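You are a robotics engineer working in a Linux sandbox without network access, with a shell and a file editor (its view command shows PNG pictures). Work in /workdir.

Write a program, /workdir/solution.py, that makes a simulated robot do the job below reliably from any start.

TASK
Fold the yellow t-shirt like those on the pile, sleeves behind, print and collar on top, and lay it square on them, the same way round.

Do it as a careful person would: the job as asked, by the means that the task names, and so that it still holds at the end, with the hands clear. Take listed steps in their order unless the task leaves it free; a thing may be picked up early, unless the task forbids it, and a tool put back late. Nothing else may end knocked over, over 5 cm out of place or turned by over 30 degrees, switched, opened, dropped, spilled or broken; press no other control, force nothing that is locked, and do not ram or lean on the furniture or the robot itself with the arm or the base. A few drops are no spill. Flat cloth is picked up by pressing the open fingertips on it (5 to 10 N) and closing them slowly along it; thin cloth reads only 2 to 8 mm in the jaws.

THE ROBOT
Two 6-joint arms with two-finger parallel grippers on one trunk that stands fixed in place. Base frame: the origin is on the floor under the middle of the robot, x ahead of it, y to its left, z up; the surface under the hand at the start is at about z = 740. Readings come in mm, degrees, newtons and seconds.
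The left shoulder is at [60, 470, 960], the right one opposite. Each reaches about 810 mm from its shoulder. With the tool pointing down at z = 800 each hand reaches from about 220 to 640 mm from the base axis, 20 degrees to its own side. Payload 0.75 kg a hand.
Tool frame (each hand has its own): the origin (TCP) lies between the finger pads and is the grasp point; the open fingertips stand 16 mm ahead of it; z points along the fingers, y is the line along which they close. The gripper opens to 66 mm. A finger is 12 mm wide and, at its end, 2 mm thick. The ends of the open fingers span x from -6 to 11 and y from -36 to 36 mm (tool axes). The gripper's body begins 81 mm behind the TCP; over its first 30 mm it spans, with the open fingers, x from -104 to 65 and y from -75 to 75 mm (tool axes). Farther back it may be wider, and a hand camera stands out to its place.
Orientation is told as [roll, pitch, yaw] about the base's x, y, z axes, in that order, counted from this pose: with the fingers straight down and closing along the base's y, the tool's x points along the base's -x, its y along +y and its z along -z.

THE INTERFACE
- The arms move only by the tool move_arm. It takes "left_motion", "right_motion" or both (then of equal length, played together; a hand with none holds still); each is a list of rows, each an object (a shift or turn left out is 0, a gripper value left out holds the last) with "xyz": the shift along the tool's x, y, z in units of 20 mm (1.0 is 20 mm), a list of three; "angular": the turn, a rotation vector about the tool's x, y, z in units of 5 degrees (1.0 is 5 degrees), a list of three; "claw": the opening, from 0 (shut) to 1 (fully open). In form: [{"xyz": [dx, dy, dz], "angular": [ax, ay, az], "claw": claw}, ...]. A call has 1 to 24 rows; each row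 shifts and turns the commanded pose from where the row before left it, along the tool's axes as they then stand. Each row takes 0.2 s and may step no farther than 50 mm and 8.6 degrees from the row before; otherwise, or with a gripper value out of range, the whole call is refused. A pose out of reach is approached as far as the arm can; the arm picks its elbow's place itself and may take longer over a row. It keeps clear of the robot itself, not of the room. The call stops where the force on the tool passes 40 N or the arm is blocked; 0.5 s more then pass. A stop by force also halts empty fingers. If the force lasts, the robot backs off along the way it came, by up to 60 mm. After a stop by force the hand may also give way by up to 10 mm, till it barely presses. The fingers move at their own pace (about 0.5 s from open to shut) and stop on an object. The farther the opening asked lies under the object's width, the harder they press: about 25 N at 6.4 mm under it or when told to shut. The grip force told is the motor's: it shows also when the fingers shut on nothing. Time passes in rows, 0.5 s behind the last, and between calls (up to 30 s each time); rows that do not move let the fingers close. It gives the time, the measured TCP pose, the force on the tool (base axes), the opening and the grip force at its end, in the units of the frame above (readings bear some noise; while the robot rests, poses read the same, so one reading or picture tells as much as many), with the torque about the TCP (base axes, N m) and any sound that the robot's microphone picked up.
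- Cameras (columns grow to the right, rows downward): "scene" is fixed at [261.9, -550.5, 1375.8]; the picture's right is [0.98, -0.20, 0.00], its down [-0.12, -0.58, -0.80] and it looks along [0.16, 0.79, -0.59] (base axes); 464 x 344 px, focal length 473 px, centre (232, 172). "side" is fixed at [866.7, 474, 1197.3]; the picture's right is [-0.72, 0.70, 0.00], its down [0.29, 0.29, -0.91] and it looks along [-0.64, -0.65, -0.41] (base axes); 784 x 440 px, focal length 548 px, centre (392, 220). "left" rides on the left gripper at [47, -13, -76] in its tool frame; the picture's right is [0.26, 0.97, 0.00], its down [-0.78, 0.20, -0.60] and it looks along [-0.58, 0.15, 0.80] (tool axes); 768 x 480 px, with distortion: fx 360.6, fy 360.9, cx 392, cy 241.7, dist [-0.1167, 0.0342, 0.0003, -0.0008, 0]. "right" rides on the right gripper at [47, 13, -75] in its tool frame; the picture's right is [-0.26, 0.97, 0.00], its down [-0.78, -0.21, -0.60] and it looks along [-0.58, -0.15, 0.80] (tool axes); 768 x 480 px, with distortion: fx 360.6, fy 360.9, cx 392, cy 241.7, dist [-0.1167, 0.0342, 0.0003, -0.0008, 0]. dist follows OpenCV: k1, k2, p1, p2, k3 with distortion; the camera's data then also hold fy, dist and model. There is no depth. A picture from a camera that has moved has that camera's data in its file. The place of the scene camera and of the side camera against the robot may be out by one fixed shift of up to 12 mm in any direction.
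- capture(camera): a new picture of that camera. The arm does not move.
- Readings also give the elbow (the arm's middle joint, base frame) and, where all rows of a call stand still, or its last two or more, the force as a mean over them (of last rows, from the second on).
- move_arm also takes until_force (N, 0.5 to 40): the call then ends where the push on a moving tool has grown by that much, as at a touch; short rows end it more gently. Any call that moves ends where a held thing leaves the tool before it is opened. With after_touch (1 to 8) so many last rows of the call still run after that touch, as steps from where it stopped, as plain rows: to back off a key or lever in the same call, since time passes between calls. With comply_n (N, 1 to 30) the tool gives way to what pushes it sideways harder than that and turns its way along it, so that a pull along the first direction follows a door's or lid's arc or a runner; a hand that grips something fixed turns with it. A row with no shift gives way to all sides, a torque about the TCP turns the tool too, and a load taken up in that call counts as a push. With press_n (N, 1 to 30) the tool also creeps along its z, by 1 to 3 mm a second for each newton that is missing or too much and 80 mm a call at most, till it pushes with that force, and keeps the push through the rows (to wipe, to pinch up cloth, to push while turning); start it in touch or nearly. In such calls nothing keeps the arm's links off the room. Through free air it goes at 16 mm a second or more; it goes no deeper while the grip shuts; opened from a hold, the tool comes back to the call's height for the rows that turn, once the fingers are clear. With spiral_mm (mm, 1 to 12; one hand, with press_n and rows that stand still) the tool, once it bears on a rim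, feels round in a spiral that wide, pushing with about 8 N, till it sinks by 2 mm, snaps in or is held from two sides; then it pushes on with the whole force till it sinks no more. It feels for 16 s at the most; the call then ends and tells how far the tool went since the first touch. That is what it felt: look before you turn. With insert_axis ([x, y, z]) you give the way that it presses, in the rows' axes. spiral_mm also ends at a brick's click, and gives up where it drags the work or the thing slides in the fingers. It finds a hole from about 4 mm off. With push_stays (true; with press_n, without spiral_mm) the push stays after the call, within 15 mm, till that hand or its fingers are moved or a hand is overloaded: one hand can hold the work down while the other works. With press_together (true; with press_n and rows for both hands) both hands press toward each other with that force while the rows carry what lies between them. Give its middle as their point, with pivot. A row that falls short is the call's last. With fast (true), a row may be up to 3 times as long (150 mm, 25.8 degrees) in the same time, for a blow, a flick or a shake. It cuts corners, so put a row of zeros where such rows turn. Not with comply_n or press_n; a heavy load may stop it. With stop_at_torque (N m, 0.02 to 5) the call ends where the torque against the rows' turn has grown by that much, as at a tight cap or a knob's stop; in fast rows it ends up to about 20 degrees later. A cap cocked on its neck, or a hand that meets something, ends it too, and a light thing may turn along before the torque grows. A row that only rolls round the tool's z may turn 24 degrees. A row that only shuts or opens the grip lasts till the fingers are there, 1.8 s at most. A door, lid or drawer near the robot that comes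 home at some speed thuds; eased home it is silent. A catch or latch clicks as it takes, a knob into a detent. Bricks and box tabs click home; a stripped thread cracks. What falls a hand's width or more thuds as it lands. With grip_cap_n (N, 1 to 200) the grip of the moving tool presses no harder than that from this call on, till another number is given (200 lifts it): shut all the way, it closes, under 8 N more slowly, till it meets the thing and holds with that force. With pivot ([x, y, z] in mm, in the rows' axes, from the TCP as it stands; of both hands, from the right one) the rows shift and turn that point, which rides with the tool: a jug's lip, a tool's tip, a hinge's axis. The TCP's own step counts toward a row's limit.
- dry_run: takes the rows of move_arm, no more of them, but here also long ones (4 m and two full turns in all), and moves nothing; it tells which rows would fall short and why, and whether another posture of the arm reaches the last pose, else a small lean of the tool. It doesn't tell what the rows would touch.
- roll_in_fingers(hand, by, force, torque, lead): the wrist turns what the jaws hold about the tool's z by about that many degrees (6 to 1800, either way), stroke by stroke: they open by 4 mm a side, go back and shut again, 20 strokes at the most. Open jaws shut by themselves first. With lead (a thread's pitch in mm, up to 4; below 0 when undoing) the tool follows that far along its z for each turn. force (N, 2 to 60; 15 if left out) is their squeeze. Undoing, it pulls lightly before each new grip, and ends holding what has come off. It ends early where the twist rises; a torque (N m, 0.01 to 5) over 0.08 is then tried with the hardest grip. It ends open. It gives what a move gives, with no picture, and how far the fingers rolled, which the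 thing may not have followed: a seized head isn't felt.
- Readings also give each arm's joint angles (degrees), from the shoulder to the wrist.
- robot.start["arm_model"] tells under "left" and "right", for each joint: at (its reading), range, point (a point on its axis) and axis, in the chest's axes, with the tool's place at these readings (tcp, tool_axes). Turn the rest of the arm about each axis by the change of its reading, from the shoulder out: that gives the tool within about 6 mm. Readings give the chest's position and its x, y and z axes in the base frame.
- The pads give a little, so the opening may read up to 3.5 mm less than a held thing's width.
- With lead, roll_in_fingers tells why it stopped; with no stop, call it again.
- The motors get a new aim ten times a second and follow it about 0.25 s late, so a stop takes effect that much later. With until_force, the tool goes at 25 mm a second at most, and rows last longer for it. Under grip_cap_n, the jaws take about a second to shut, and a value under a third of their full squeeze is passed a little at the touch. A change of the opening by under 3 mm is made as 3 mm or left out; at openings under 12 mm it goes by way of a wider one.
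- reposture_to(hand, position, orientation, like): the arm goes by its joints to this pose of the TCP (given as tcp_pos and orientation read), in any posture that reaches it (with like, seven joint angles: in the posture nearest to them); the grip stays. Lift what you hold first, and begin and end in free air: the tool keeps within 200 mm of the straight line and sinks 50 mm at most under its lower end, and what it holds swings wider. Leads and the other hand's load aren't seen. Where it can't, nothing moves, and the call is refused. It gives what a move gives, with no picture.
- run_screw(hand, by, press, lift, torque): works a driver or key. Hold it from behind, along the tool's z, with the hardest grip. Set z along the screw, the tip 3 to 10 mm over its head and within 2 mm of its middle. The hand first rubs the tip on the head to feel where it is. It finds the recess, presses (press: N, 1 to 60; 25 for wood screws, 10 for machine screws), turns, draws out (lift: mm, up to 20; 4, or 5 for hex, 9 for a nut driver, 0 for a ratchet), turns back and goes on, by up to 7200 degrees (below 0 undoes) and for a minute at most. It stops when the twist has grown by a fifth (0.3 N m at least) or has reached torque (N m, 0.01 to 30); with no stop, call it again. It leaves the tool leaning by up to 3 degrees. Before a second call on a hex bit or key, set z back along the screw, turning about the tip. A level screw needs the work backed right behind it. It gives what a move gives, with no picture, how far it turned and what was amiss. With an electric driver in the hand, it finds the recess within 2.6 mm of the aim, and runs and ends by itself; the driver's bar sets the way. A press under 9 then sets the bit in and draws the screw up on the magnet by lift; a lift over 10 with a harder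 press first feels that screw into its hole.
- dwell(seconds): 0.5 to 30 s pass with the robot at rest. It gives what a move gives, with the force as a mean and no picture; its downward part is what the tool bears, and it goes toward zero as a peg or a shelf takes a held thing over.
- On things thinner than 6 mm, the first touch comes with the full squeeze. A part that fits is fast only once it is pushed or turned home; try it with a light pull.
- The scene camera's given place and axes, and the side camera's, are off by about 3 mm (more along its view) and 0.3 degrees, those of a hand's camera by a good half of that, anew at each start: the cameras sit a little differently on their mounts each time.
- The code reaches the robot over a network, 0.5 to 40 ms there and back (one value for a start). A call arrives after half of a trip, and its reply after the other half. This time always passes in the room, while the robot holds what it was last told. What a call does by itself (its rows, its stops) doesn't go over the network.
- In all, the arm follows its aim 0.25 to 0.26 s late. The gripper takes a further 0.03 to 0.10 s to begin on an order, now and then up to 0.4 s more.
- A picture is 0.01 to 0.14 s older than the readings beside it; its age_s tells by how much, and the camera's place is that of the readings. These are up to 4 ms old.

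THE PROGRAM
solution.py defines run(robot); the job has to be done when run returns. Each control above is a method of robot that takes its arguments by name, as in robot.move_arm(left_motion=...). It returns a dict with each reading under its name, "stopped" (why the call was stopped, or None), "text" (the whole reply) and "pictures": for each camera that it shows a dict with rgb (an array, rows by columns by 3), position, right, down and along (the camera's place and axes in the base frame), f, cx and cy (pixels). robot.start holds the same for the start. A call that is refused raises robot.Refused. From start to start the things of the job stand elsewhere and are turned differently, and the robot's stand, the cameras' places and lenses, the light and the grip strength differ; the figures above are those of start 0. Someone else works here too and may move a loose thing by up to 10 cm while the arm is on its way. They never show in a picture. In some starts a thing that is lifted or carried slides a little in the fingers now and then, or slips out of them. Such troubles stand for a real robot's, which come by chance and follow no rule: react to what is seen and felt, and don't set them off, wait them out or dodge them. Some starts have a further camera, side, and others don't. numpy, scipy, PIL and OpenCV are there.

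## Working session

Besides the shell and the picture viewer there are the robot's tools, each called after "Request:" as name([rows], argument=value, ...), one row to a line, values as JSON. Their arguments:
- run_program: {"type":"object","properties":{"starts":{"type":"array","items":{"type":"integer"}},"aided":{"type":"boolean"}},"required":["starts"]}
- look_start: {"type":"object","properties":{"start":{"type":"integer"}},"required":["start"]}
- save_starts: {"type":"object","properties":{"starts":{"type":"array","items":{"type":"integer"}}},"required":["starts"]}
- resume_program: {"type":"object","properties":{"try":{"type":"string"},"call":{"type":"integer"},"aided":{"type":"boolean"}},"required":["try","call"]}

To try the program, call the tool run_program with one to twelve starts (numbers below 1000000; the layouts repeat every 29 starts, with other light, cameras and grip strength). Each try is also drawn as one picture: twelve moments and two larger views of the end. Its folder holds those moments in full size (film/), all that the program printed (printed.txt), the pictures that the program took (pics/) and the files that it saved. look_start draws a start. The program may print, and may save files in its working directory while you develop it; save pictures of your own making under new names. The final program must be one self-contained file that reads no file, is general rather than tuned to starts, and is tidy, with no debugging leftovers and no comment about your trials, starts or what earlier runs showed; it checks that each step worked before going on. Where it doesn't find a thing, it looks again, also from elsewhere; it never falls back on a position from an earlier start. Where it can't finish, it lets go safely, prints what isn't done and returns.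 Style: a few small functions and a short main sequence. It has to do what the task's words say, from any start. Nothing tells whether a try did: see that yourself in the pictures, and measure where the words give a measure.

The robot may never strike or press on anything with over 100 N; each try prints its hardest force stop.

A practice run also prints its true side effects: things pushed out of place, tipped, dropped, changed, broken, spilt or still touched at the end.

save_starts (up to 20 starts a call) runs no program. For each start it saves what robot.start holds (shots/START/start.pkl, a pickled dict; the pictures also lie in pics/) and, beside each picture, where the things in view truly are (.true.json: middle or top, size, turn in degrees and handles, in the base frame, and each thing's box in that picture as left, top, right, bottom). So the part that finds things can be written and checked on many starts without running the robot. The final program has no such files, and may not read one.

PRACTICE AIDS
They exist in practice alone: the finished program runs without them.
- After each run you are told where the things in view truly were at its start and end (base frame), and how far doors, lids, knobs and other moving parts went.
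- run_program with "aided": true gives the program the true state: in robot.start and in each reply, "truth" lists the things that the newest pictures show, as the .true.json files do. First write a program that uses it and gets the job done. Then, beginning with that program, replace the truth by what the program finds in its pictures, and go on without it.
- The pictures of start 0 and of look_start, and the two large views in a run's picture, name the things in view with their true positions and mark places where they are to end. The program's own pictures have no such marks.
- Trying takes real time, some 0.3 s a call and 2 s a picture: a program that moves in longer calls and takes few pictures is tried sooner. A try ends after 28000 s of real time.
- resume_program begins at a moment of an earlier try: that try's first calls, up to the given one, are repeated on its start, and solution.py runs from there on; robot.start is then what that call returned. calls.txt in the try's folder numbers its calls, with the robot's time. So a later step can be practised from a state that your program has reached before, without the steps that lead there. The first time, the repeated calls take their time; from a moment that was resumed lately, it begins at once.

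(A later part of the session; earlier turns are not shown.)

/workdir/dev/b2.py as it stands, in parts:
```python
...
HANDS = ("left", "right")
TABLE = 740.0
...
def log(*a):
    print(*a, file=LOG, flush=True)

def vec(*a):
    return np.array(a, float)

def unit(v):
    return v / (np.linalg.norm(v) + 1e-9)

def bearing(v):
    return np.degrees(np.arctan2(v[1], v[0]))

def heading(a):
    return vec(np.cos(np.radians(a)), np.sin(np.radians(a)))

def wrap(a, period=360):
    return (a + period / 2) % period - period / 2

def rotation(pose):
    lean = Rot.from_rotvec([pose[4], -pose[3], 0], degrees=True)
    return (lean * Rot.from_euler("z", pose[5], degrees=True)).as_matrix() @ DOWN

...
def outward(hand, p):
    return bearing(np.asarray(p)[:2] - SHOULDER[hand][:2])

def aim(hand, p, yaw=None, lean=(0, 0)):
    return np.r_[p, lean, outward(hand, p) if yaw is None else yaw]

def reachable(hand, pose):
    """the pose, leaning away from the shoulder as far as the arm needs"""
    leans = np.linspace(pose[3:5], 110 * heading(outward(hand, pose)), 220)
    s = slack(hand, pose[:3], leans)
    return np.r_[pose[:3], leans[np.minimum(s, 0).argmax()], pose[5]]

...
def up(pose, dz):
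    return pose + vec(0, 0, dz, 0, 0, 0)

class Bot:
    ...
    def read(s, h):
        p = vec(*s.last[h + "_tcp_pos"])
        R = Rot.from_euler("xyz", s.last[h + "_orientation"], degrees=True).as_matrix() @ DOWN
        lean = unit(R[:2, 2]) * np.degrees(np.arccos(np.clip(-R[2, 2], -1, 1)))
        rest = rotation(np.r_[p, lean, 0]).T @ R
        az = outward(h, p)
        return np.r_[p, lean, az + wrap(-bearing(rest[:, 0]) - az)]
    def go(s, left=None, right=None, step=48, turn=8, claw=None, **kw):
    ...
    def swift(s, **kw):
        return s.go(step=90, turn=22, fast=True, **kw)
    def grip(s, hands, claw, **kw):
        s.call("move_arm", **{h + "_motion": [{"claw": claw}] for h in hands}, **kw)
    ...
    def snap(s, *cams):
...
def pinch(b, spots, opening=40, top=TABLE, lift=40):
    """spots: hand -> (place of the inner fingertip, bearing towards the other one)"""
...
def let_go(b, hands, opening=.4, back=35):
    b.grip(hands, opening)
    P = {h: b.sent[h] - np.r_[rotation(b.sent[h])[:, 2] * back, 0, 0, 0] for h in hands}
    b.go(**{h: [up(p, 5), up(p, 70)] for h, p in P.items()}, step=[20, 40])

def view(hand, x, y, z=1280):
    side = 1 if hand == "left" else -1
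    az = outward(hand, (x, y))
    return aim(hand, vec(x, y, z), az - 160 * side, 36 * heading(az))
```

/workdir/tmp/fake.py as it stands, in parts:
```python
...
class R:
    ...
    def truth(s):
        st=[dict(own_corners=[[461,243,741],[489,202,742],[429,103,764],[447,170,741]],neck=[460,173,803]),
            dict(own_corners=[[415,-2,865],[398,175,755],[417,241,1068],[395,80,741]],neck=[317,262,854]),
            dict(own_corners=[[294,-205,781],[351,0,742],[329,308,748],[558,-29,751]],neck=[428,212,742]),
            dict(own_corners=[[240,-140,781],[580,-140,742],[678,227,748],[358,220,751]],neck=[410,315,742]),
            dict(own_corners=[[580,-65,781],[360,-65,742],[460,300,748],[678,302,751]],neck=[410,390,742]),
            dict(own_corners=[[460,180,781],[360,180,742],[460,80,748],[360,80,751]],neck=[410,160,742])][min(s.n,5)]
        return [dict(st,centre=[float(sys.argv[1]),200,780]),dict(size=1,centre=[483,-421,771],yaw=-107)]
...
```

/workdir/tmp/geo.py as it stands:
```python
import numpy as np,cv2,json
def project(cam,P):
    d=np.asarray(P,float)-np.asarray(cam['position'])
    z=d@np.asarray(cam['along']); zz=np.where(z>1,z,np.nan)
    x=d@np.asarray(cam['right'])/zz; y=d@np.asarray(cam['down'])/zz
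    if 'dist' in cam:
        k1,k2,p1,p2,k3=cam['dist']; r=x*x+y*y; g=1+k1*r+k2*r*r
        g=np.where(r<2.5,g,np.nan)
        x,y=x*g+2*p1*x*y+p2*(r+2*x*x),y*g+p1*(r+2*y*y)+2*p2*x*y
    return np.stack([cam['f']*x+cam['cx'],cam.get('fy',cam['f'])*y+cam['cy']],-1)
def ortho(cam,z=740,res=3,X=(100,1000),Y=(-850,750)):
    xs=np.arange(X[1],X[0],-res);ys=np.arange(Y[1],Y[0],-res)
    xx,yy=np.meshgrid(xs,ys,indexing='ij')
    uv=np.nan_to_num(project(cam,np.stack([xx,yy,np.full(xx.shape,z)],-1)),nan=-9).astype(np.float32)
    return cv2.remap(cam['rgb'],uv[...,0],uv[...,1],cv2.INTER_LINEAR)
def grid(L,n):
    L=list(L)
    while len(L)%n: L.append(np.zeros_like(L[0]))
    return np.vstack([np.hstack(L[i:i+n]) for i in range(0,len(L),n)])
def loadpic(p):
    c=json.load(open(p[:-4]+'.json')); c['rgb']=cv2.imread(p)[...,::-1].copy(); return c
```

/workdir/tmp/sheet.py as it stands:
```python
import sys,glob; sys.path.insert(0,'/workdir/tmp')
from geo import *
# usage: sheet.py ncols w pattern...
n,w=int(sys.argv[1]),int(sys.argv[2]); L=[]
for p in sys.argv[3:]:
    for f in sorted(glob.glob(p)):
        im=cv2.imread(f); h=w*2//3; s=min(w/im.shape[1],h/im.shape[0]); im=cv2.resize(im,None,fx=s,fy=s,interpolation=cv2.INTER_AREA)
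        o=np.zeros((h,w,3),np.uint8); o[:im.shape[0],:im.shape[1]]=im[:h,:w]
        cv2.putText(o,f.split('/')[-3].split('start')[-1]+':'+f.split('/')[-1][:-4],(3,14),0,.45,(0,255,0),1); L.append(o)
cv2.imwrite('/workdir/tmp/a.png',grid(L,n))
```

```bash
cd /workdir && cat > dev/e6.py <<'E'

PILES = {426: ((432, -327), 15), 435: ((397, -355), -5), 437: ((473, -420), -14), 424: ((537, -403), 16), 429: ((549, -396), 25)}
def run(robot):
    b = Bot(robot); b.side = True
    log(time.strftime('%X'))
    b.cmd = dict(left=view('left', 450, 300), right=view('right', 430, -130, 1240))
    b.sent = {h: reachable(h, p) for h, p in b.cmd.items()}
    see = lambda: b.snap('scene', 'side')
    th = [t for t in robot.start['truth'] if 'own_corners' in t][0]
    key = min(PILES, key=lambda k: abs(k - th['centre'][0]))
    pc, pa = PILES[key]; pc = vec(*pc)
    cs = np.array(th['corners'])[:, :2]
    N, F = cs[np.argmin(cs @ (1, 1))], cs[np.argmin(cs @ (-1, 1))]
    N[1] = F[1] = max(N[1], F[1])
    if F[0] - N[0] < 200: N[0] -= 10; F[0] += 10
    OP = 44
    def low(h, x, y, tilt):
        yaw = -90 if h == 'left' else 90
        pose = np.r_[x, y, 0, tilt * heading(yaw), yaw]
        R = rotation(pose)
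        pose[:2] -= 16 * R[:2, 2]
        pose[2] = TABLE - min((R @ [x, 0, 16])[2] for x in (-6, 11))
        return pose
    P = dict(left=low('left', F[0] - 17, F[1] + 18, 42), right=low('right', N[0] + 17, N[1] + 18, 40))
    b.swift(**{h: up(p, 90) for h, p in P.items()}, claw=OP / 66)
    b.go(**{h: [up(p, 30), up(p, -6)] for h, p in P.items()}, step=[30, 18])
    see(); b.snap('left', 'right')
    b.grip(P, 0, grip_cap_n=25)
    def at(y, z, tl, tr): return dict(left=np.r_[P['left'][0], y, TABLE + z, 0, -tl, -90], right=np.r_[P['right'][0], y, TABLE + z, 0, tr, 90])
    W = [at(-50, 150, 42, 25), at(-55, 315, 42, 10)]
    b.go(**{h: [w[h] for w in W] for h in HANDS}, step=35)
    see()
    if min(b.last[h + '_gripper_width'] for h in HANDS) < 1: return
    yc = min(190, b.truth['neck'][1] + 20 - 20 - 18)
    log('yc', yc)
    W = [at(yc - 215, 225, 42, 15), at(yc - 110, 150, 40, 35), at(yc - 45, 85, 35, 45), at(yc, 40, 35, 45)]
    b.go(**{h: [w[h] for w in W] for h in HANDS}, step=35)
    see()
    let_go(b, HANDS)
    b.swift(left=view('left', 450, 130), right=view('right', 430, -330, 1240), claw=1)
    see(); b.snap('left', 'right')
    # the carry
    cs = np.array(b.truth['corners'])[:, :2]
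    if key == 426:
        corner = cs[np.argmin(cs @ (1, 1))]; deep, v = 42, -107
    else:
        corner = (cs[np.argmin(cs @ (1, 1))] + cs[np.argmin(cs @ (-1, 1))]) / 2; deep, v = 40, 0
    d = unit(cs.mean(0) - corner)
    P = pinch(b, {'right': (corner + deep * d, bearing(-d))}, 50)
    goal = pc - 122 * heading(pa) + v * heading(pa + 90); d2 = unit(pc - goal); span = 2 * np.linalg.norm(pc - goal) - deep
    end = goal + deep * d2
    yaw = P['right'][5] + bearing(d2) - bearing(d)
    yaw = outward('right', end) + wrap(yaw - outward('right', end))
    b.go(right=[aim('right', np.r_[corner + d * 120, TABLE + 200], P['right'][5]), aim('right', np.r_[corner + d * 140, 781 + span + 60], P['right'][5])], step=35)
    see()
    yaw = outward('right', end) + wrap(yaw + 180 - outward('right', end))
    b.go(right=aim('right', np.r_[end + d2 * (span + 25), 781 + span + 50], yaw))
    see()
    b.go(right=[aim('right', np.r_[end + d2 * (span + 20), 781 + span + 15], yaw), aim('right', np.r_[end + d2 * 50, 781 + 65], yaw, 30 * d2), aim('right', np.r_[end - 8 * d2, 781 + 24], yaw, 40 * d2)], step=35)
    see()
    let_go(b, ['right'], .5)
    b.swift(right=view('right', pc[0], pc[1] - 70, 1200), claw=1)
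    see(); b.snap('right')
    log(time.strftime('%X'))
E
cat dev/b2.py dev/e6.py > solution.py
```

```text
(no output)
```

Request:
resume_program(try="009_start24", call=76, aided=true)

```text
start 24: the program ran to its end; ended at 125 s after 39 calls; force stops 0; side effects: none; picture: runs/011_start24/film.png
truly, at the start (base frame, mm): yellow t-shirt middle [466.0, 291.0, 777.0], its own corners (two of the hem, then the upper outer ends) [[439.0, 329.0, 741.0], [477.0, 296.0, 742.0], [448.0, 187.0, 741.0], [444.0, 255.0, 741.0]], the middle of its top edge [460.0, 258.0, 801.0], 16% lying open; folded yellow t-shirt middle [432.0, -327.0, 771.0], turned -75.0 degrees; folded yellow t-shirt middle [442.0, -314.0, 750.0], turned -77.0 degrees
truly, at the end (base frame, mm): yellow t-shirt middle [417.0, -281.0, 791.0], its own corners (two of the hem, then the upper outer ends) [[507.0, -210.0, 783.0], [505.0, -310.0, 787.0], [392.0, -227.0, 806.0], [407.0, -165.0, 741.0]], the middle of its top edge [513.0, -235.0, 786.0], 28% lying open; folded yellow t-shirt middle [432.0, -327.0, 771.0], turned -75.0 degrees
```

Request:
resume_program(try="009_start28", call=76, aided=true)

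```text
start 28: the program ran to its end; ended at 124 s after 39 calls; force stops 0; side effects: none; picture: runs/012_start28/film.png
truly, at the start (base frame, mm): yellow t-shirt middle [499.0, 162.0, 777.0], its own corners (two of the hem, then the upper outer ends) [[464.0, 193.0, 741.0], [508.0, 168.0, 742.0], [503.0, 56.0, 741.0], [485.0, 121.0, 741.0]], the middle of its top edge [500.0, 128.0, 801.0], 16% lying open; folded yellow t-shirt middle [549.0, -396.0, 771.0], turned -65.0 degrees; folded yellow t-shirt middle [556.0, -388.0, 750.0], turned -68.0 degrees
truly, at the end (base frame, mm): yellow t-shirt middle [572.0, -382.0, 800.0], its own corners (two of the hem, then the upper outer ends) [[658.0, -327.0, 755.0], [700.0, -412.0, 768.0], [589.0, -316.0, 803.0], [573.0, -422.0, 786.0]], the middle of its top edge [678.0, -355.0, 785.0], 24% lying open; folded yellow t-shirt middle [549.0, -396.0, 771.0], turned -65.0 degrees
```

```bash
cd /workdir; for d in 011_start24 012_start28; do head -1 runs/$d/log.txt; tail -1 runs/$d/log.txt; grep -v "capture\] ('left\|capture\] ('right" runs/$d/log.txt | cut -c1-200 | sed -n 2,26p; done; python tmp/sheet.py 4 480 'runs/011_start24/pics/*side.png' 'runs/011_start24/pics/*left.png' 'runs/011_start24/pics/*right.png' 'runs/011_start24/pics/*scene.png'
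```

```text
12:58:02
13:03:58
[move_arm real 3.9 t=88.2] stop=None []
    left 7 cmd [511. -29. 849.   0. -42. -90.] err [-6. -0. -9. -1.  2. -0.] F [-10.8, 9.5, 2.1] w 43.8 0.0
    right 7 cmd [335. -50. 849.   0.  40.  90.] err [-1.  1. 12.  0.  1.  1.] F [1.1, 1.1, 2.2] w 43.8 0.1
[move_arm real 10.2 t=90.0] stop=None []
    left 6 cmd [511. -29. 753.   2. -43. -90.] err [-4. -4.  7. -1. -0.  0.] F [4.1, -2.2, 8.3] w 44.0 0.8
    right 6 cmd [335. -50. 753.   0.  40.  90.] err [-2.  1. 12.  0.  1.  0.] F [-3.8, -5.7, 5.3] w 43.8 0.1
[capture] ('scene', 'side') {'centre': [426.0, 191.0, 747.0], 'corners': [[323.0, 397.0, 745.0], [318.0, -57.0, 746.0], [532.0, -68.0, 746.0], [512.0, 399.0, 741.0]], 'top_z': 768.0, 'own_corners': [[
[move_arm real 22.4 t=92.0] stop=None []
    left 1 cmd [511. -29. 753.   2. -43. -90.] err [-5. -6.  7. -0. -1. -0.] F [-4.9, 3.0, 8.9] w 3.0 33.0
    right 1 cmd [335. -50. 753.   0.  40.  90.] err [-2.  1. 11.  0.  0.  0.] F [-3.6, -5.0, 4.5] w 2.0 33.0
[move_arm real 27.4 t=94.3] stop=None []
    left 9 cmd [ 511.  -55. 1055.   14.  -50.  -90.] err [ -1.  -1. -28.  -2.   2.   0.] F [6.9, -5.3, -0.7] w 3.0 32.7
    right 9 cmd [ 335.  -55. 1055.    0.   10.   90.] err [-4. -4.  5. -0.  0.  0.] F [-5.2, -7.4, -4.0] w 2.0 33.4
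[capture] ('scene', 'side') {'centre': [419.0, 28.0, 836.0], 'corners': [[312.0, 178.0, 744.0], [331.0, -75.0, 1044.0], [528.0, -89.0, 1016.0], [498.0, 183.0, 741.0]], 'top_z': 1055.0, 'own_corners': 
yc 168.0
[move_arm real 34.2 t=97.3] stop=None []
    left 12 cmd [511. 168. 780.   0. -35. -90.] err [-4. -3.  2. -1.  0. -0.] F [1.5, -1.2, 3.2] w 3.0 32.9
    right 12 cmd [335. 168. 780.   0.  45.  90.] err [-5. -3.  7. -0. -0.  0.] F [-5.5, -11.1, 2.4] w 2.0 33.3
[capture] ('scene', 'side') {'centre': [420.0, 92.0, 754.0], 'corners': [[311.0, 186.0, 743.0], [324.0, -7.0, 758.0], [517.0, 6.0, 769.0], [513.0, 187.0, 761.0]], 'top_z': 785.0, 'own_corners': [[510.
[move_arm real 11.0 t=98.2] stop=None []
    left 1 cmd [511. 168. 780.   0. -35. -90.] err [-5. -2.  0. -0.  0. -0.] F [0.0, -0.5, 1.9] w 26.0 0.0
    right 1 cmd [335. 168. 780.   0.  45.  90.] err [-5. -1.  7. -0. -0.  0.] F [-6.0, -10.5, 2.8] w 27.0 0.0
[move_arm real 13.1 t=99.5] stop=None []
    left 4 cmd [511. 188. 879.   0. -35. -90.] err [-10.  -0. -17.  -2.   1.  -0.] F [-0.9, -0.1, -4.4] w 26.0 0.1
    right 4 cmd [335. 143. 875.   0.  45.  90.] err [-12.  -2. -12.  -1.  -1.   1.] F [-0.5, -0.2, -4.1] w 27.0 0.1
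13:18:14
13:24:38
[move_arm real 2.8 t=90.5] stop=None []
    left 7 cmd [501. -26. 849.   0. -42. -90.] err [-9.  7. -3. -1.  1. -1.] F [-9.5, 8.5, 1.8] w 43.7 0.1
    right 7 cmd [335. -47. 849.   0.  40.  90.] err [-5.  3. 12. -0.  1.  1.] F [0.9, 0.0, 1.5] w 43.7 0.0
[move_arm real 9.9 t=92.2] stop=None []
    left 6 cmd [501. -26. 753.   0. -42. -90.] err [-4. -1. 14. -0. -1.  0.] F [-8.0, 8.5, 11.0] w 44.1 0.5
    right 6 cmd [335. -47. 753.   0.  40.  90.] err [-4.  5. 14. -0.  1.  1.] F [-3.7, -4.5, 10.5] w 43.3 0.1
[capture] ('scene', 'side') {'centre': [430.0, 180.0, 748.0], 'corners': [[335.0, 390.0, 746.0], [317.0, -53.0, 750.0], [527.0, -80.0, 749.0], [511.0, 388.0, 740.0]], 'top_z': 774.0, 'own_corners': [[
[move_arm real 28.8 t=94.2] stop=None []
    left 1 cmd [501. -26. 753.   0. -42. -90.] err [-5. -5. 13. -0. -1. -0.] F [1.7, -1.6, 8.9] w 4.6 33.3
    right 1 cmd [335. -47. 753.   0.  40.  90.] err [ 1.  4. 14.  1.  1.  0.] F [-0.6, -2.8, 8.0] w 3.4 30.5
[move_arm real 31.5 t=96.5] stop=None []
    left 9 cmd [ 501.  -55. 1055.   12.  -49.  -90.] err [ -8.  -6. -26.  -3.   2.  -0.] F [-0.1, -0.4, -3.5] w 4.6 33.1
    right 9 cmd [ 335.  -55. 1055.    0.   10.   90.] err [ 2. -6.  4.  0.  0. -0.] F [-4.9, -8.3, -4.5] w 3.4 30.9
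[capture] ('scene', 'side') {'centre': [434.0, 18.0, 845.0], 'corners': [[336.0, -76.0, 1043.0], [504.0, -118.0, 1015.0], [522.0, 159.0, 742.0], [345.0, 166.0, 753.0]], 'top_z': 1061.0, 'own_corners':
yc 149.0
[move_arm real 33.5 t=99.5] stop=None []
    left 12 cmd [501. 149. 780.   0. -35. -90.] err [-10. -10.   3.  -1.  -0.  -1.] F [0.3, -0.8, 2.9] w 4.6 32.7
    right 12 cmd [335. 149. 780.   0.  45.  90.] err [ 1. -4.  6.  0. -0. -0.] F [-4.0, -9.8, 3.2] w 3.4 30.6
[capture] ('scene', 'side') {'centre': [438.0, 83.0, 754.0], 'corners': [[327.0, 175.0, 770.0], [356.0, -18.0, 749.0], [533.0, -1.0, 762.0], [521.0, 180.0, 744.0]], 'top_z': 795.0, 'own_corners': [[48
[move_arm real 13.8 t=100.5] stop=None []
    left 1 cmd [501. 149. 780.   0. -35. -90.] err [-9. -8.  2. -1.  0. -1.] F [0.8, -1.3, 2.7] w 26.6 0.0
    right 1 cmd [335. 149. 780.   0.  45.  90.] err [-6.  1.  6. -0. -0.  1.] F [-3.9, -6.1, 2.3] w 26.6 0.1
[move_arm real 15.8 t=101.8] stop=None []
    left 4 cmd [501. 169. 879.   0. -35. -90.] err [-12.  -1. -14.  -2.   1.  -0.] F [-0.7, -0.5, -3.5] w 26.6 0.1
    right 4 cmd [335. 124. 875.   0.  45.  90.] err [-10.  -1. -12.  -1.  -1.   1.] F [1.4, 2.5, -3.5] w 26.6 0.0
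```

View /workdir/tmp/a.png

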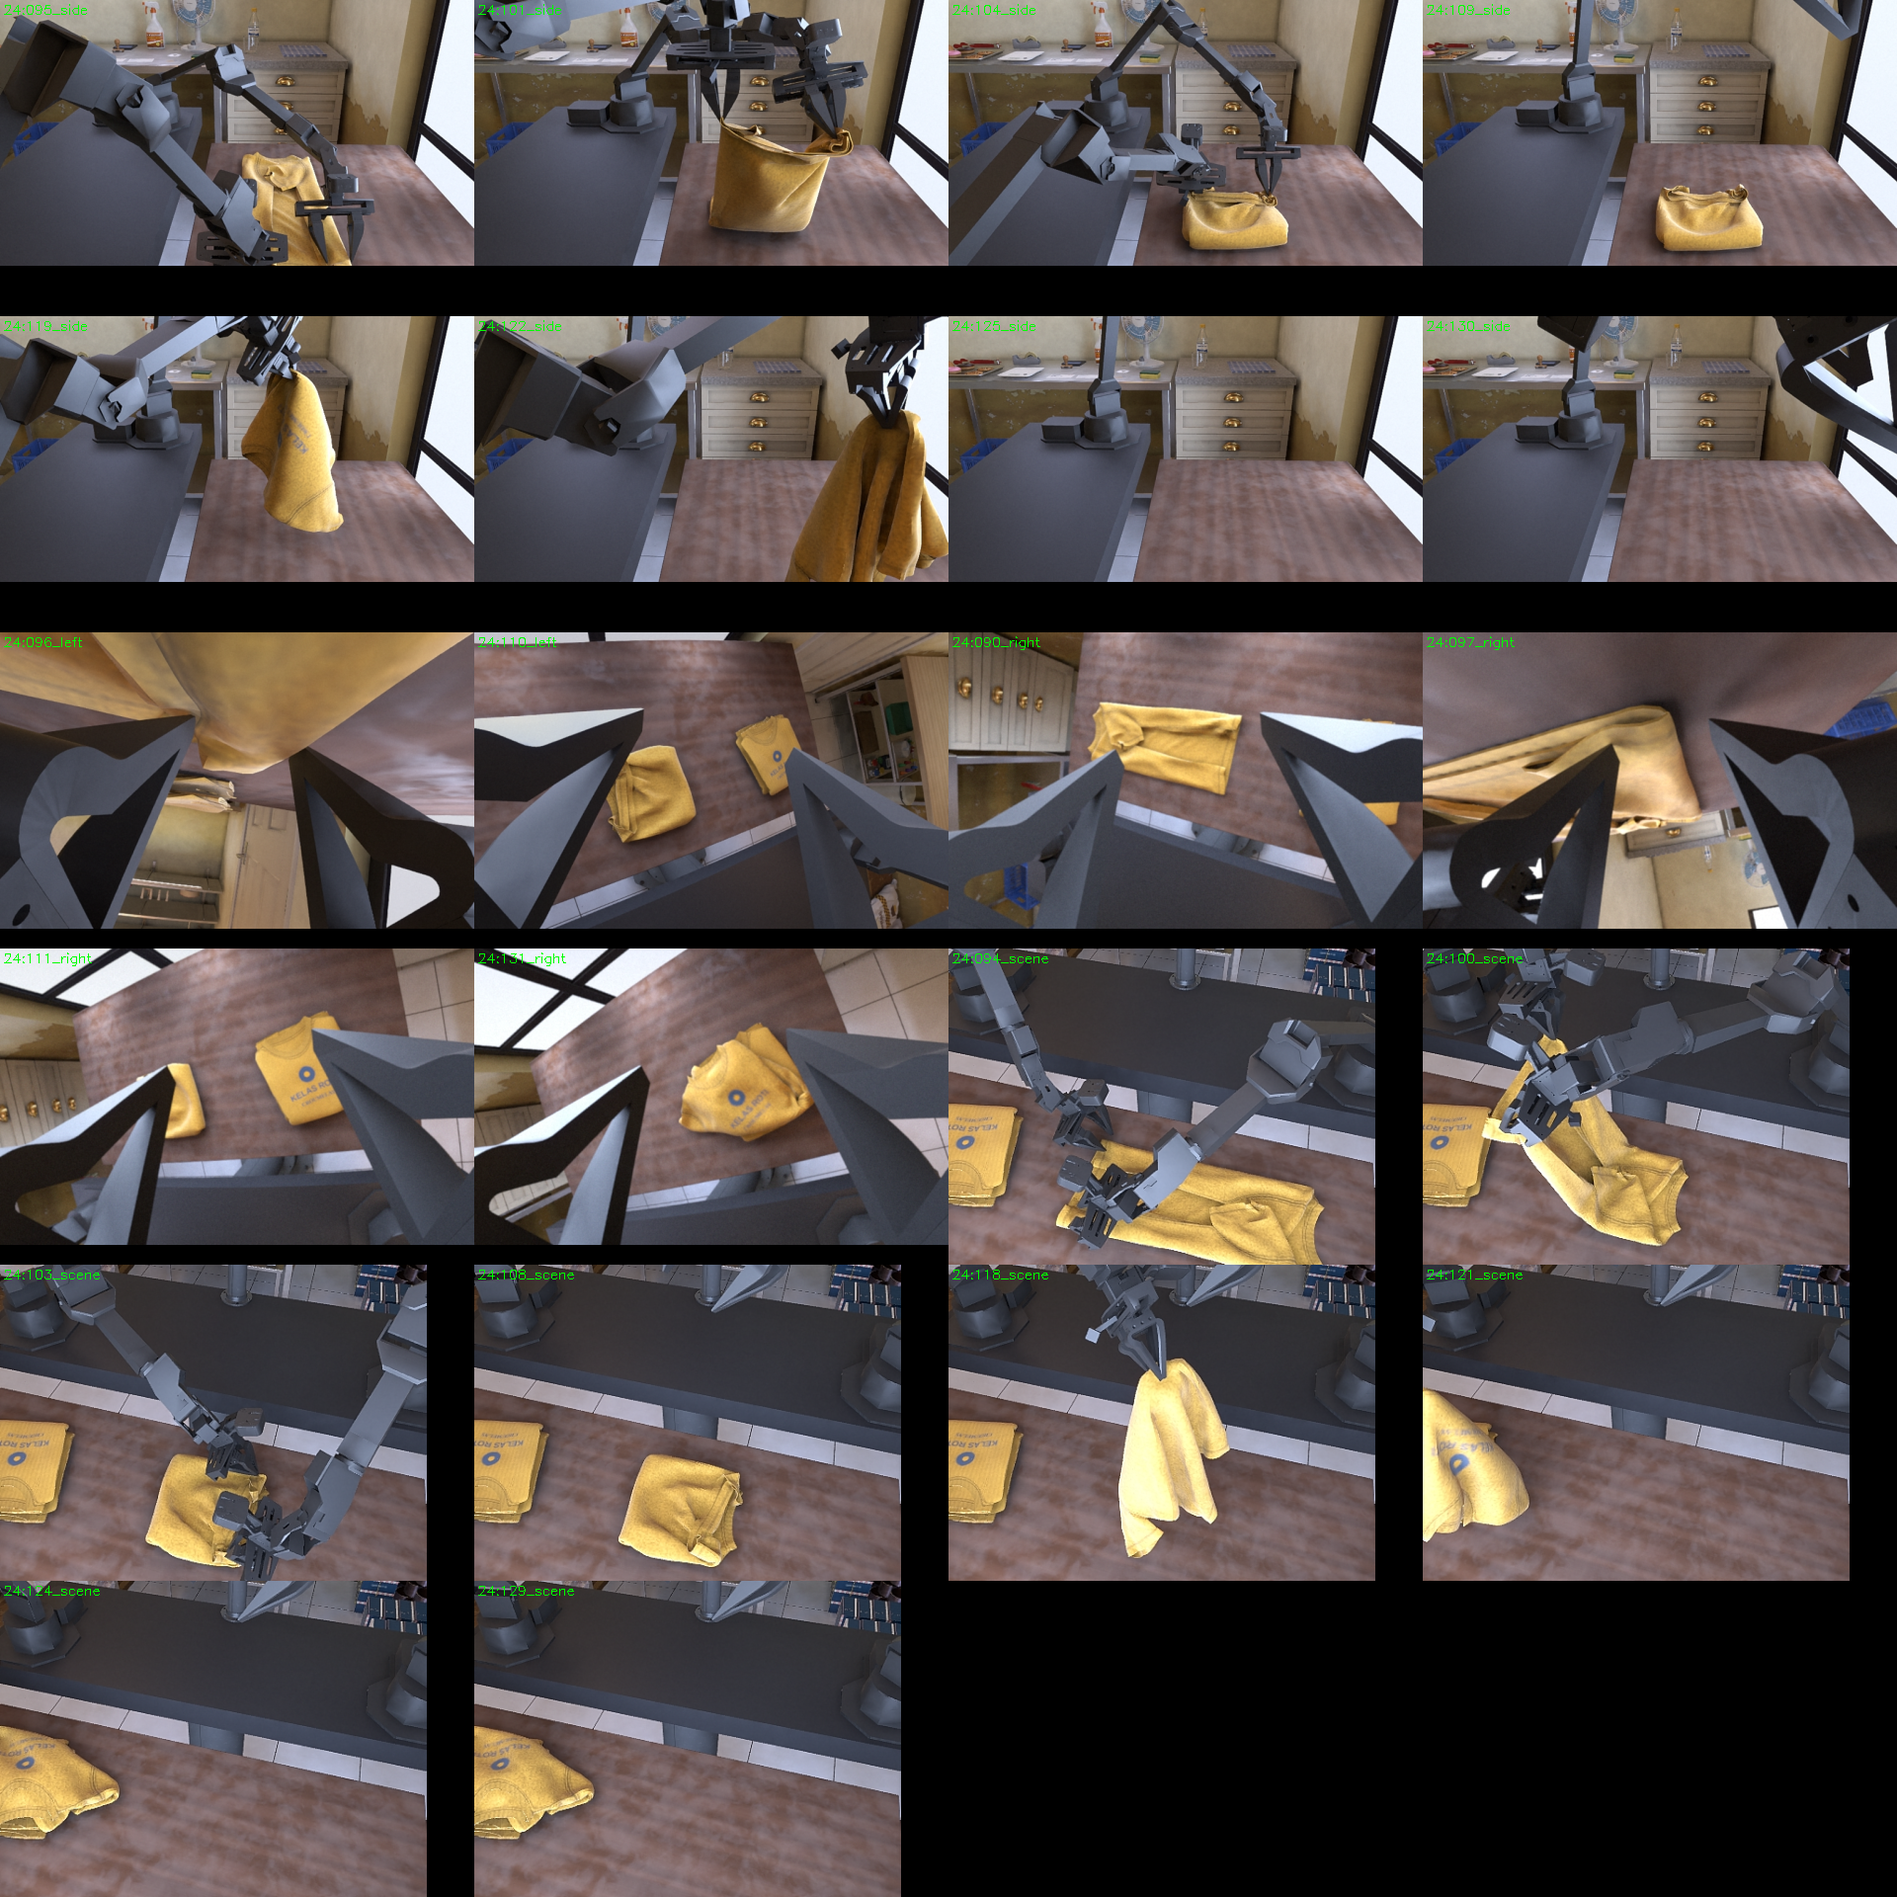

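```bash
cd /workdir && python tmp/sheet.py 4 480 'runs/012_start28/pics/1[0-9][0-9]*side.png' 'runs/012_start28/pics/1*left.png' 'runs/012_start28/pics/1*right.png' 'runs/012_start28/pics/1[1-9]*scene.png'; grep -v "capture\] ('left\|capture\] ('right" runs/012_start28/log.txt | cut -c1-330 | sed -n 27,60p
```

```text
[move_arm real 9.5 t=103.7] stop=None []
    left 7 cmd [ 450.  130. 1280.   34.  -30. -201.] err [-2. -3. -1. -1.  0.  0.] F [-6.9, 7.1, -7.7] w 65.4 0.0
    right 7 cmd [ 430. -330. 1240.   34.   13.  181.] err [-1. -1. -7. -2.  1. -0.] F [0.2, -0.1, -3.9] w 65.4 0.1
[capture] ('scene', 'side') {'centre': [438.0, 84.0, 754.0], 'corners': [[316.0, 174.0, 762.0], [356.0, -18.0, 748.0], [533.0, -2.0, 759.0], [523.0, 179.0, 744.0]], 'top_z': 802.0, 'own_corners': [[463.0, 119.0, 795.0], [369.0, 133.0, 775.0], [505.0, 110.0, 751.0], [407.0, 81.0, 764.0]], 'lies_open': 0.23, 'neck': [441.0, 181.0,
pinch right [439.2  29.6] -82.3651137726965 close 0.0
[move_arm real 3.8 t=106.0] stop=None []
    right 8 cmd [440.   5. 847.   8.   1.   8.] err [-3.  0.  2. -1. -0.  1.] F [-8.8, -10.2, -0.4] w 51.7 0.1
[move_arm real 15.3 t=108.2] stop=None []
    right 6 cmd [440.   5. 751.   8.   1.   8.] err [-2.  5. 15.  0.  1.  1.] F [5.0, 6.6, 6.8] w 48.3 0.1
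[move_arm real 38.3 t=110.3] stop=None []
    right 1 cmd [440.   5. 751.   8.   1.   8.] err [-4.  6. 14.  0.  1.  1.] F [-1.9, -1.3, 6.5] w 4.6 25.0
[move_arm real 14.3 t=111.2] stop=None []
    right 2 cmd [440.   5. 797.   8.   1.   8.] err [-10.  -2. -12.  -1.  -1.   0.] F [0.4, -0.1, -3.8] w 4.6 24.6
[move_arm real 33.8 t=113.7] stop=None []
    right 10 cmd [ 426.  129. 1045.   25.   41.    8.] err [ -2.   1. -17.  -2.  -2.   0.] F [8.9, 12.9, 0.2] w 4.6 24.9
[capture] ('scene', 'side') {'centre': [433.0, 157.0, 928.0], 'corners': [[362.0, 118.0, 965.0], [470.0, 80.0, 1007.0], [498.0, 208.0, 812.0], [384.0, 242.0, 810.0]], 'top_z': 1038.0, 'own_corners': [[486.0, 217.0, 795.0], [415.0, 220.0, 790.0], [471.0, 125.0, 897.0], [414.0, 194.0, 948.0]], 'lies_open': 0.11, 'neck': [437.0, 18
[move_arm real 45.5 t=117.8] stop=None []
    right 16 cmd [ 682. -334. 1035.   28.    6.  115.] err [-2.  5. -1. -1.  1. -0.] F [1.9, 0.6, 1.6] w 4.2 23.6
[capture] ('scene', 'side') {'centre': [693.0, -333.0, 930.0], 'corners': [[640.0, -292.0, 851.0], [673.0, -410.0, 945.0], [751.0, -393.0, 880.0], [707.0, -240.0, 980.0]], 'top_z': 1048.0, 'own_corners': [[657.0, -327.0, 768.0], [702.0, -372.0, 792.0], [699.0, -282.0, 897.0], [686.0, -363.0, 942.0]], 'lies_open': 0.09, 'neck': [
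[move_arm real 36.3 t=120.7] stop=None ['right hand out of reach, approached as far as the arm can: row 11 (row 11: joint 6 at its end (1 is at the shoulder); short by 13.0 mm and 2.0 degrees)']
    right 12 cmd [ 467. -434.  805.   36.   17.  115.] err [23. 19. 22. -6. -1.  1.] F [6.7, 0.8, -2.1] w 4.2 23.0
[capture] ('scene', 'side') {'centre': [571.0, -382.0, 801.0], 'corners': [[459.0, -331.0, 807.0], [530.0, -492.0, 799.0], [695.0, -430.0, 785.0], [664.0, -287.0, 783.0]], 'top_z': 846.0, 'own_corners': [[658.0, -327.0, 755.0], [700.0, -412.0, 769.0], [589.0, -318.0, 804.0], [573.0, -422.0, 786.0]], 'lies_open': 0.23, 'neck': [6
[move_arm real 10.4 t=121.6] stop=None []
    right 1 cmd [ 490. -415.  827.   30.   16.  116.] err [-0. -0.  0.  0.  0. -0.] F [6.1, 0.3, -2.2] w 33.1 0.1
[move_arm real 9.8 t=123.0] stop=None []
    right 4 cmd [ 473. -424.  926.   30.   16.  116.] err [-6. -2. -5. -0.  0. -1.] F [-0.9, -0.1, -3.6] w 33.1 0.1
[move_arm real 1.1 t=124.3] stop=None []
    right 4 cmd [ 549. -466. 1200.   36.    0.  160.] err [-8. -5. -2.  0.  0. -1.] F [-7.1, -0.4, -5.6] w 66.1 0.0
[capture] ('scene', 'side') {'centre': [572.0, -382.0, 800.0], 'corners': [[458.0, -330.0, 800.0], [526.0, -495.0, 799.0], [695.0, -430.0, 784.0], [663.0, -284.0, 779.0]], 'top_z': 837.0, 'own_corners': [[658.0, -327.0, 755.0], [700.0, -412.0, 768.0], [589.0, -316.0, 803.0], [573.0, -422.0, 786.0]], 'lies_open': 0.24, 'neck': [6
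13:24:38
```

View /workdir/tmp/a.png

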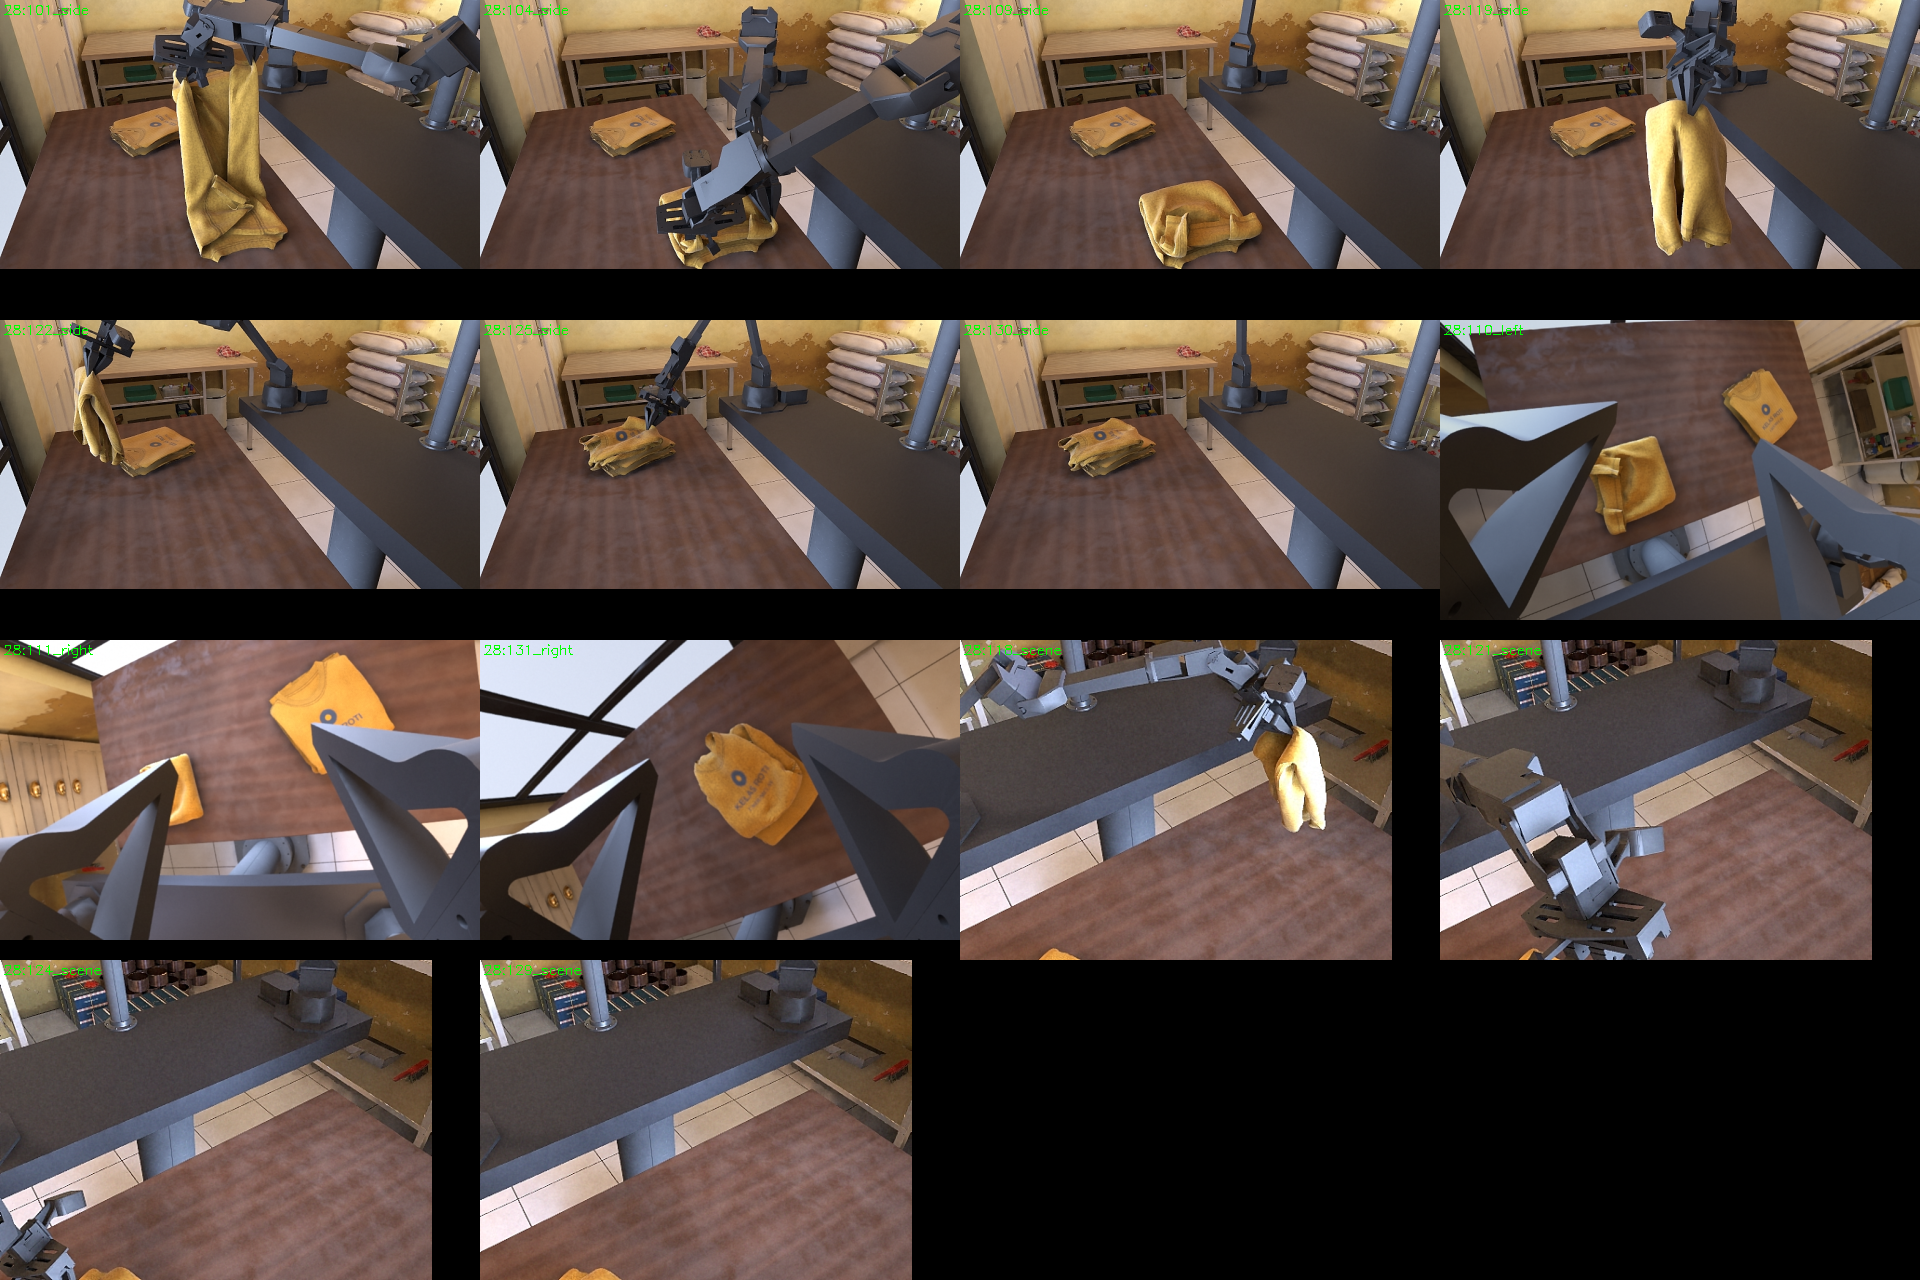

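```bash
cd /workdir && python - <<'E'
import cv2,numpy as np
def crop(f,x,y,w,h,s): return cv2.resize(cv2.imread(f)[y:y+h,x:x+w],None,fx=s,fy=s,interpolation=cv2.INTER_CUBIC)
d='runs/012_start28/pics/'
a=crop(d+'131_right.png',320,110,280,240,2); b=crop(d+'130_side.png',130,120,210,180,8/3); c=crop(d+'119_side.png',280,130,280,300,1.6); e=crop(d+'111_right.png',400,0,280,240,2)
cv2.imwrite('tmp/a.png',np.hstack([x[:480] for x in (a,b,c,e)]))
E
```

```text
(no output)
```

View /workdir/tmp/a.png

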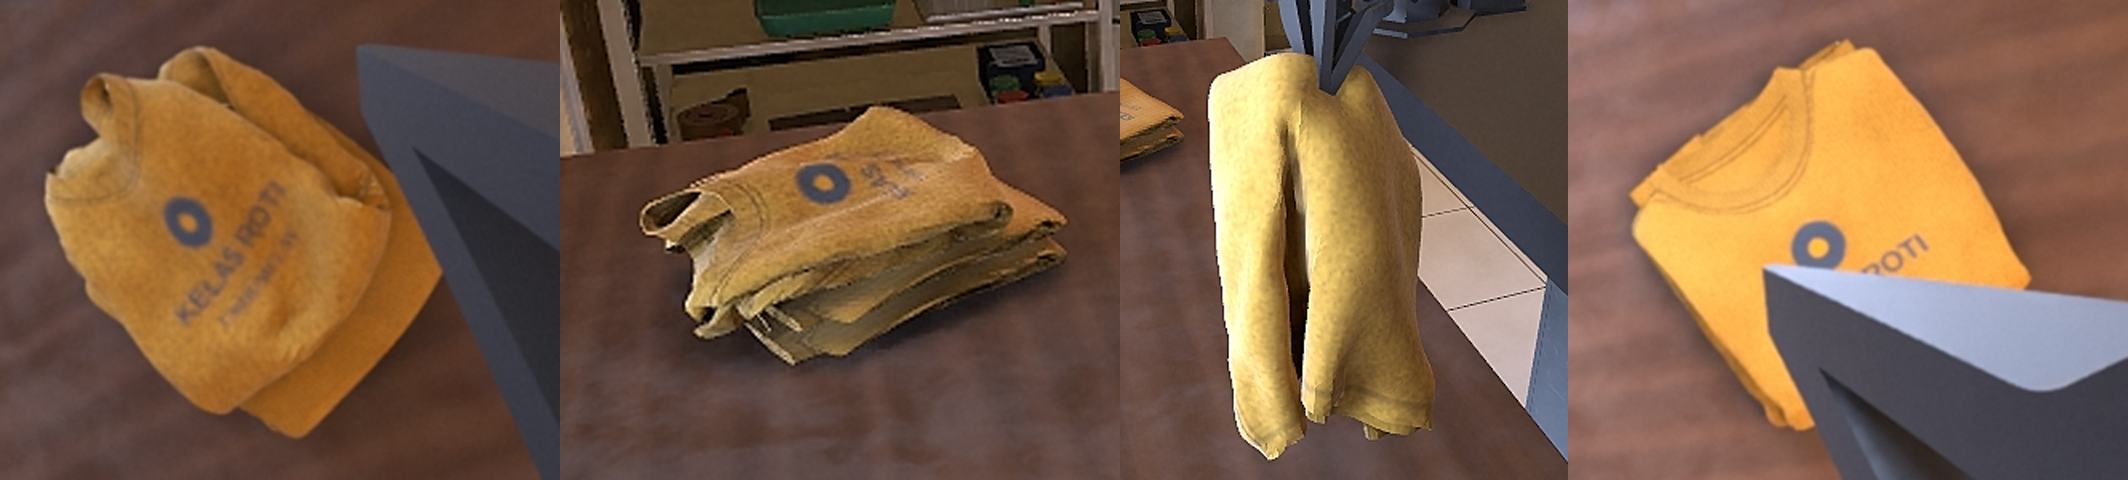

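```bash
cd /workdir && cat > dev/e7lib.py <<'E'

PILES = {24: ((432, -327), 15), 28: ((549, -396), 25)}
def low(x, y, yaw, tilt, top=TABLE):
    pose = np.r_[x, y, 0, tilt * heading(yaw), yaw]
    R = rotation(pose)
    pose[:2] -= 16 * R[:2, 2]
    pose[2] = top - min((R @ [x, 0, 16])[2] for x in (-6, 11))
    return pose
def take(b, P, OP):
    b.swift(**{h: up(p, 90) for h, p in P.items()}, claw=OP / 66)
    b.go(**{h: [up(p, 30), up(p, -6)] for h, p in P.items()}, step=[30, 18])
    b.grip(P, 0, grip_cap_n=25)
def begin(robot, **cmd):
    b = Bot(robot); b.side = True
    b.cmd = cmd
    b.sent = {h: reachable(h, p) for h, p in b.cmd.items()}
    log('start err', [b.read(h) - b.sent[h] for h in HANDS])
    assert max(np.abs(b.read(h) - b.sent[h])[:3].max() for h in HANDS) < 25
    b.truth = [t for t in robot.start['truth'] if 'own_corners' in t][0]
    return b
def corners(b):
    cs = np.array(b.truth['corners'])[:, :2]
    return [cs[np.argmax(cs @ d)].copy() for d in ((-1, -1), (1, -1), (1, 1), (-1, 1))]
def survey(b):
    b.swift(left=view('left', 450, 170), right=view('right', 430, -200, 1240), claw=1)
    b.snap('scene', 'side', 'left', 'right')
def half_fold(b):
    N, F, _, _ = corners(b)
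    P = dict(left=low(F[0] - 15, F[1] + 5, -90, 44), right=low(N[0] + 17, N[1] + 14, 90, 35))
    take(b, P, 44)
    def at(y, z, tl, tr): return dict(left=np.r_[P['left'][0] + 5, y, TABLE + z + (z > 200) * 20, 0, -tl, -90], right=np.r_[P['right'][0] - 5, y, TABLE + z, 0, tr, 90])
    W = [at(-45, 150, 42, 25), at(-45, 295, 42, 10)]
    b.go(**{h: [w[h] for w in W] for h in HANDS}, step=35)
    b.snap('scene', 'side')
    yc = min(190, b.truth['neck'][1] + 10 - 32)
    log('yc', yc)
    W = [at(yc - 200, 200, 42, 15), at(yc - 100, 130, 45, 35), at(yc - 40, 75, 45, 45), at(yc, 40, 45, 45)]
    b.go(**{h: [w[h] for w in W] for h in HANDS}, step=35)
    b.snap('scene', 'side')
    let_go(b, HANDS)
    survey(b)
E
cat > dev/e7.py <<'E'

def run(robot):
    b = begin(robot, left=view('left', 450, 300), right=view('right', 430, -130, 1240))
    see = lambda: b.snap('scene', 'side')
    half_fold(b)
    N, F, _, _ = corners(b)
    P = dict(left=low(F[0] - 17, F[1] + 12, -90, 36), right=low(N[0] + 17, N[1] + 20, 90, 25))
    take(b, P, 44)
    w = (P['left'][0] - P['right'][0]) / 2 + 5
    def at(x, y, z, a, t=(15, 15)): return dict(left=np.r_[vec(x, y) + w * heading(a), TABLE + z + (z > 200) * 12, t[0] * heading(a - 90), a - 90], right=np.r_[vec(x, y) - w * heading(a), TABLE + z, t[1] * heading(a - 90), a + 90])
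    W = [at(425, 60, 140, 0, (30, -25)), at(425, 90, 290, 0, (30, -25)), at(470, 50, 290, 45), at(530, 0, 285, 90)]
    b.go(**{h: [w[h] for w in W] for h in HANDS}, step=35)
    see()
    W = [at(530, 0, 245, 90), at(370, 0, 90, 90, (30, 20)), at(310, 0, 35, 90, (35, 20))]
    b.go(**{h: [w[h] for w in W] for h in HANDS}, step=35)
    see()
    let_go(b, HANDS)
    survey(b)
    pc, pa = PILES[24]; pc = vec(*pc); n = heading(pa + 90)
    p0 = up(low(*(pc - 150 * n), pa + 90, 20), 12); p1 = up(low(*(pc - 60 * n), pa + 90, 20), 12)
    b.swift(right=up(p0, 90), claw=1)
    b.go(right=[p0, p1], step=[30, 15])
    b.snap('scene', 'side', 'right'); log(b.pile)
    b.go(right=[p0, up(p0, 100)])
    b.swift(right=view('right', 430, -330, 1240))
    b.snap('right'); log(b.pile)
E
cat dev/b2.py dev/e7lib.py dev/e7.py > solution.py
```

```text
(no output)
```

Request:
resume_program(try="009_start24", call=76, aided=true)

```text
start 24: the program ran to its end; ended at 129 s after 40 calls; force stops 0; side effects: none; picture: runs/013_start24/film.png
truly, at the start (base frame, mm): yellow t-shirt middle [466.0, 291.0, 777.0], its own corners (two of the hem, then the upper outer ends) [[439.0, 329.0, 741.0], [477.0, 296.0, 742.0], [448.0, 187.0, 741.0], [444.0, 255.0, 741.0]], the middle of its top edge [460.0, 258.0, 801.0], 16% lying open; folded yellow t-shirt middle [432.0, -327.0, 771.0], turned -75.0 degrees; folded yellow t-shirt middle [442.0, -314.0, 750.0], turned -77.0 degrees
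truly, at the end (base frame, mm): yellow t-shirt middle [376.0, 24.0, 757.0], its own corners (two of the hem, then the upper outer ends) [[363.0, 141.0, 742.0], [422.0, 7.0, 742.0], [502.0, -88.0, 741.0], [388.0, 29.0, 743.0]], the middle of its top edge [498.0, 91.0, 742.0], 35% lying open
```

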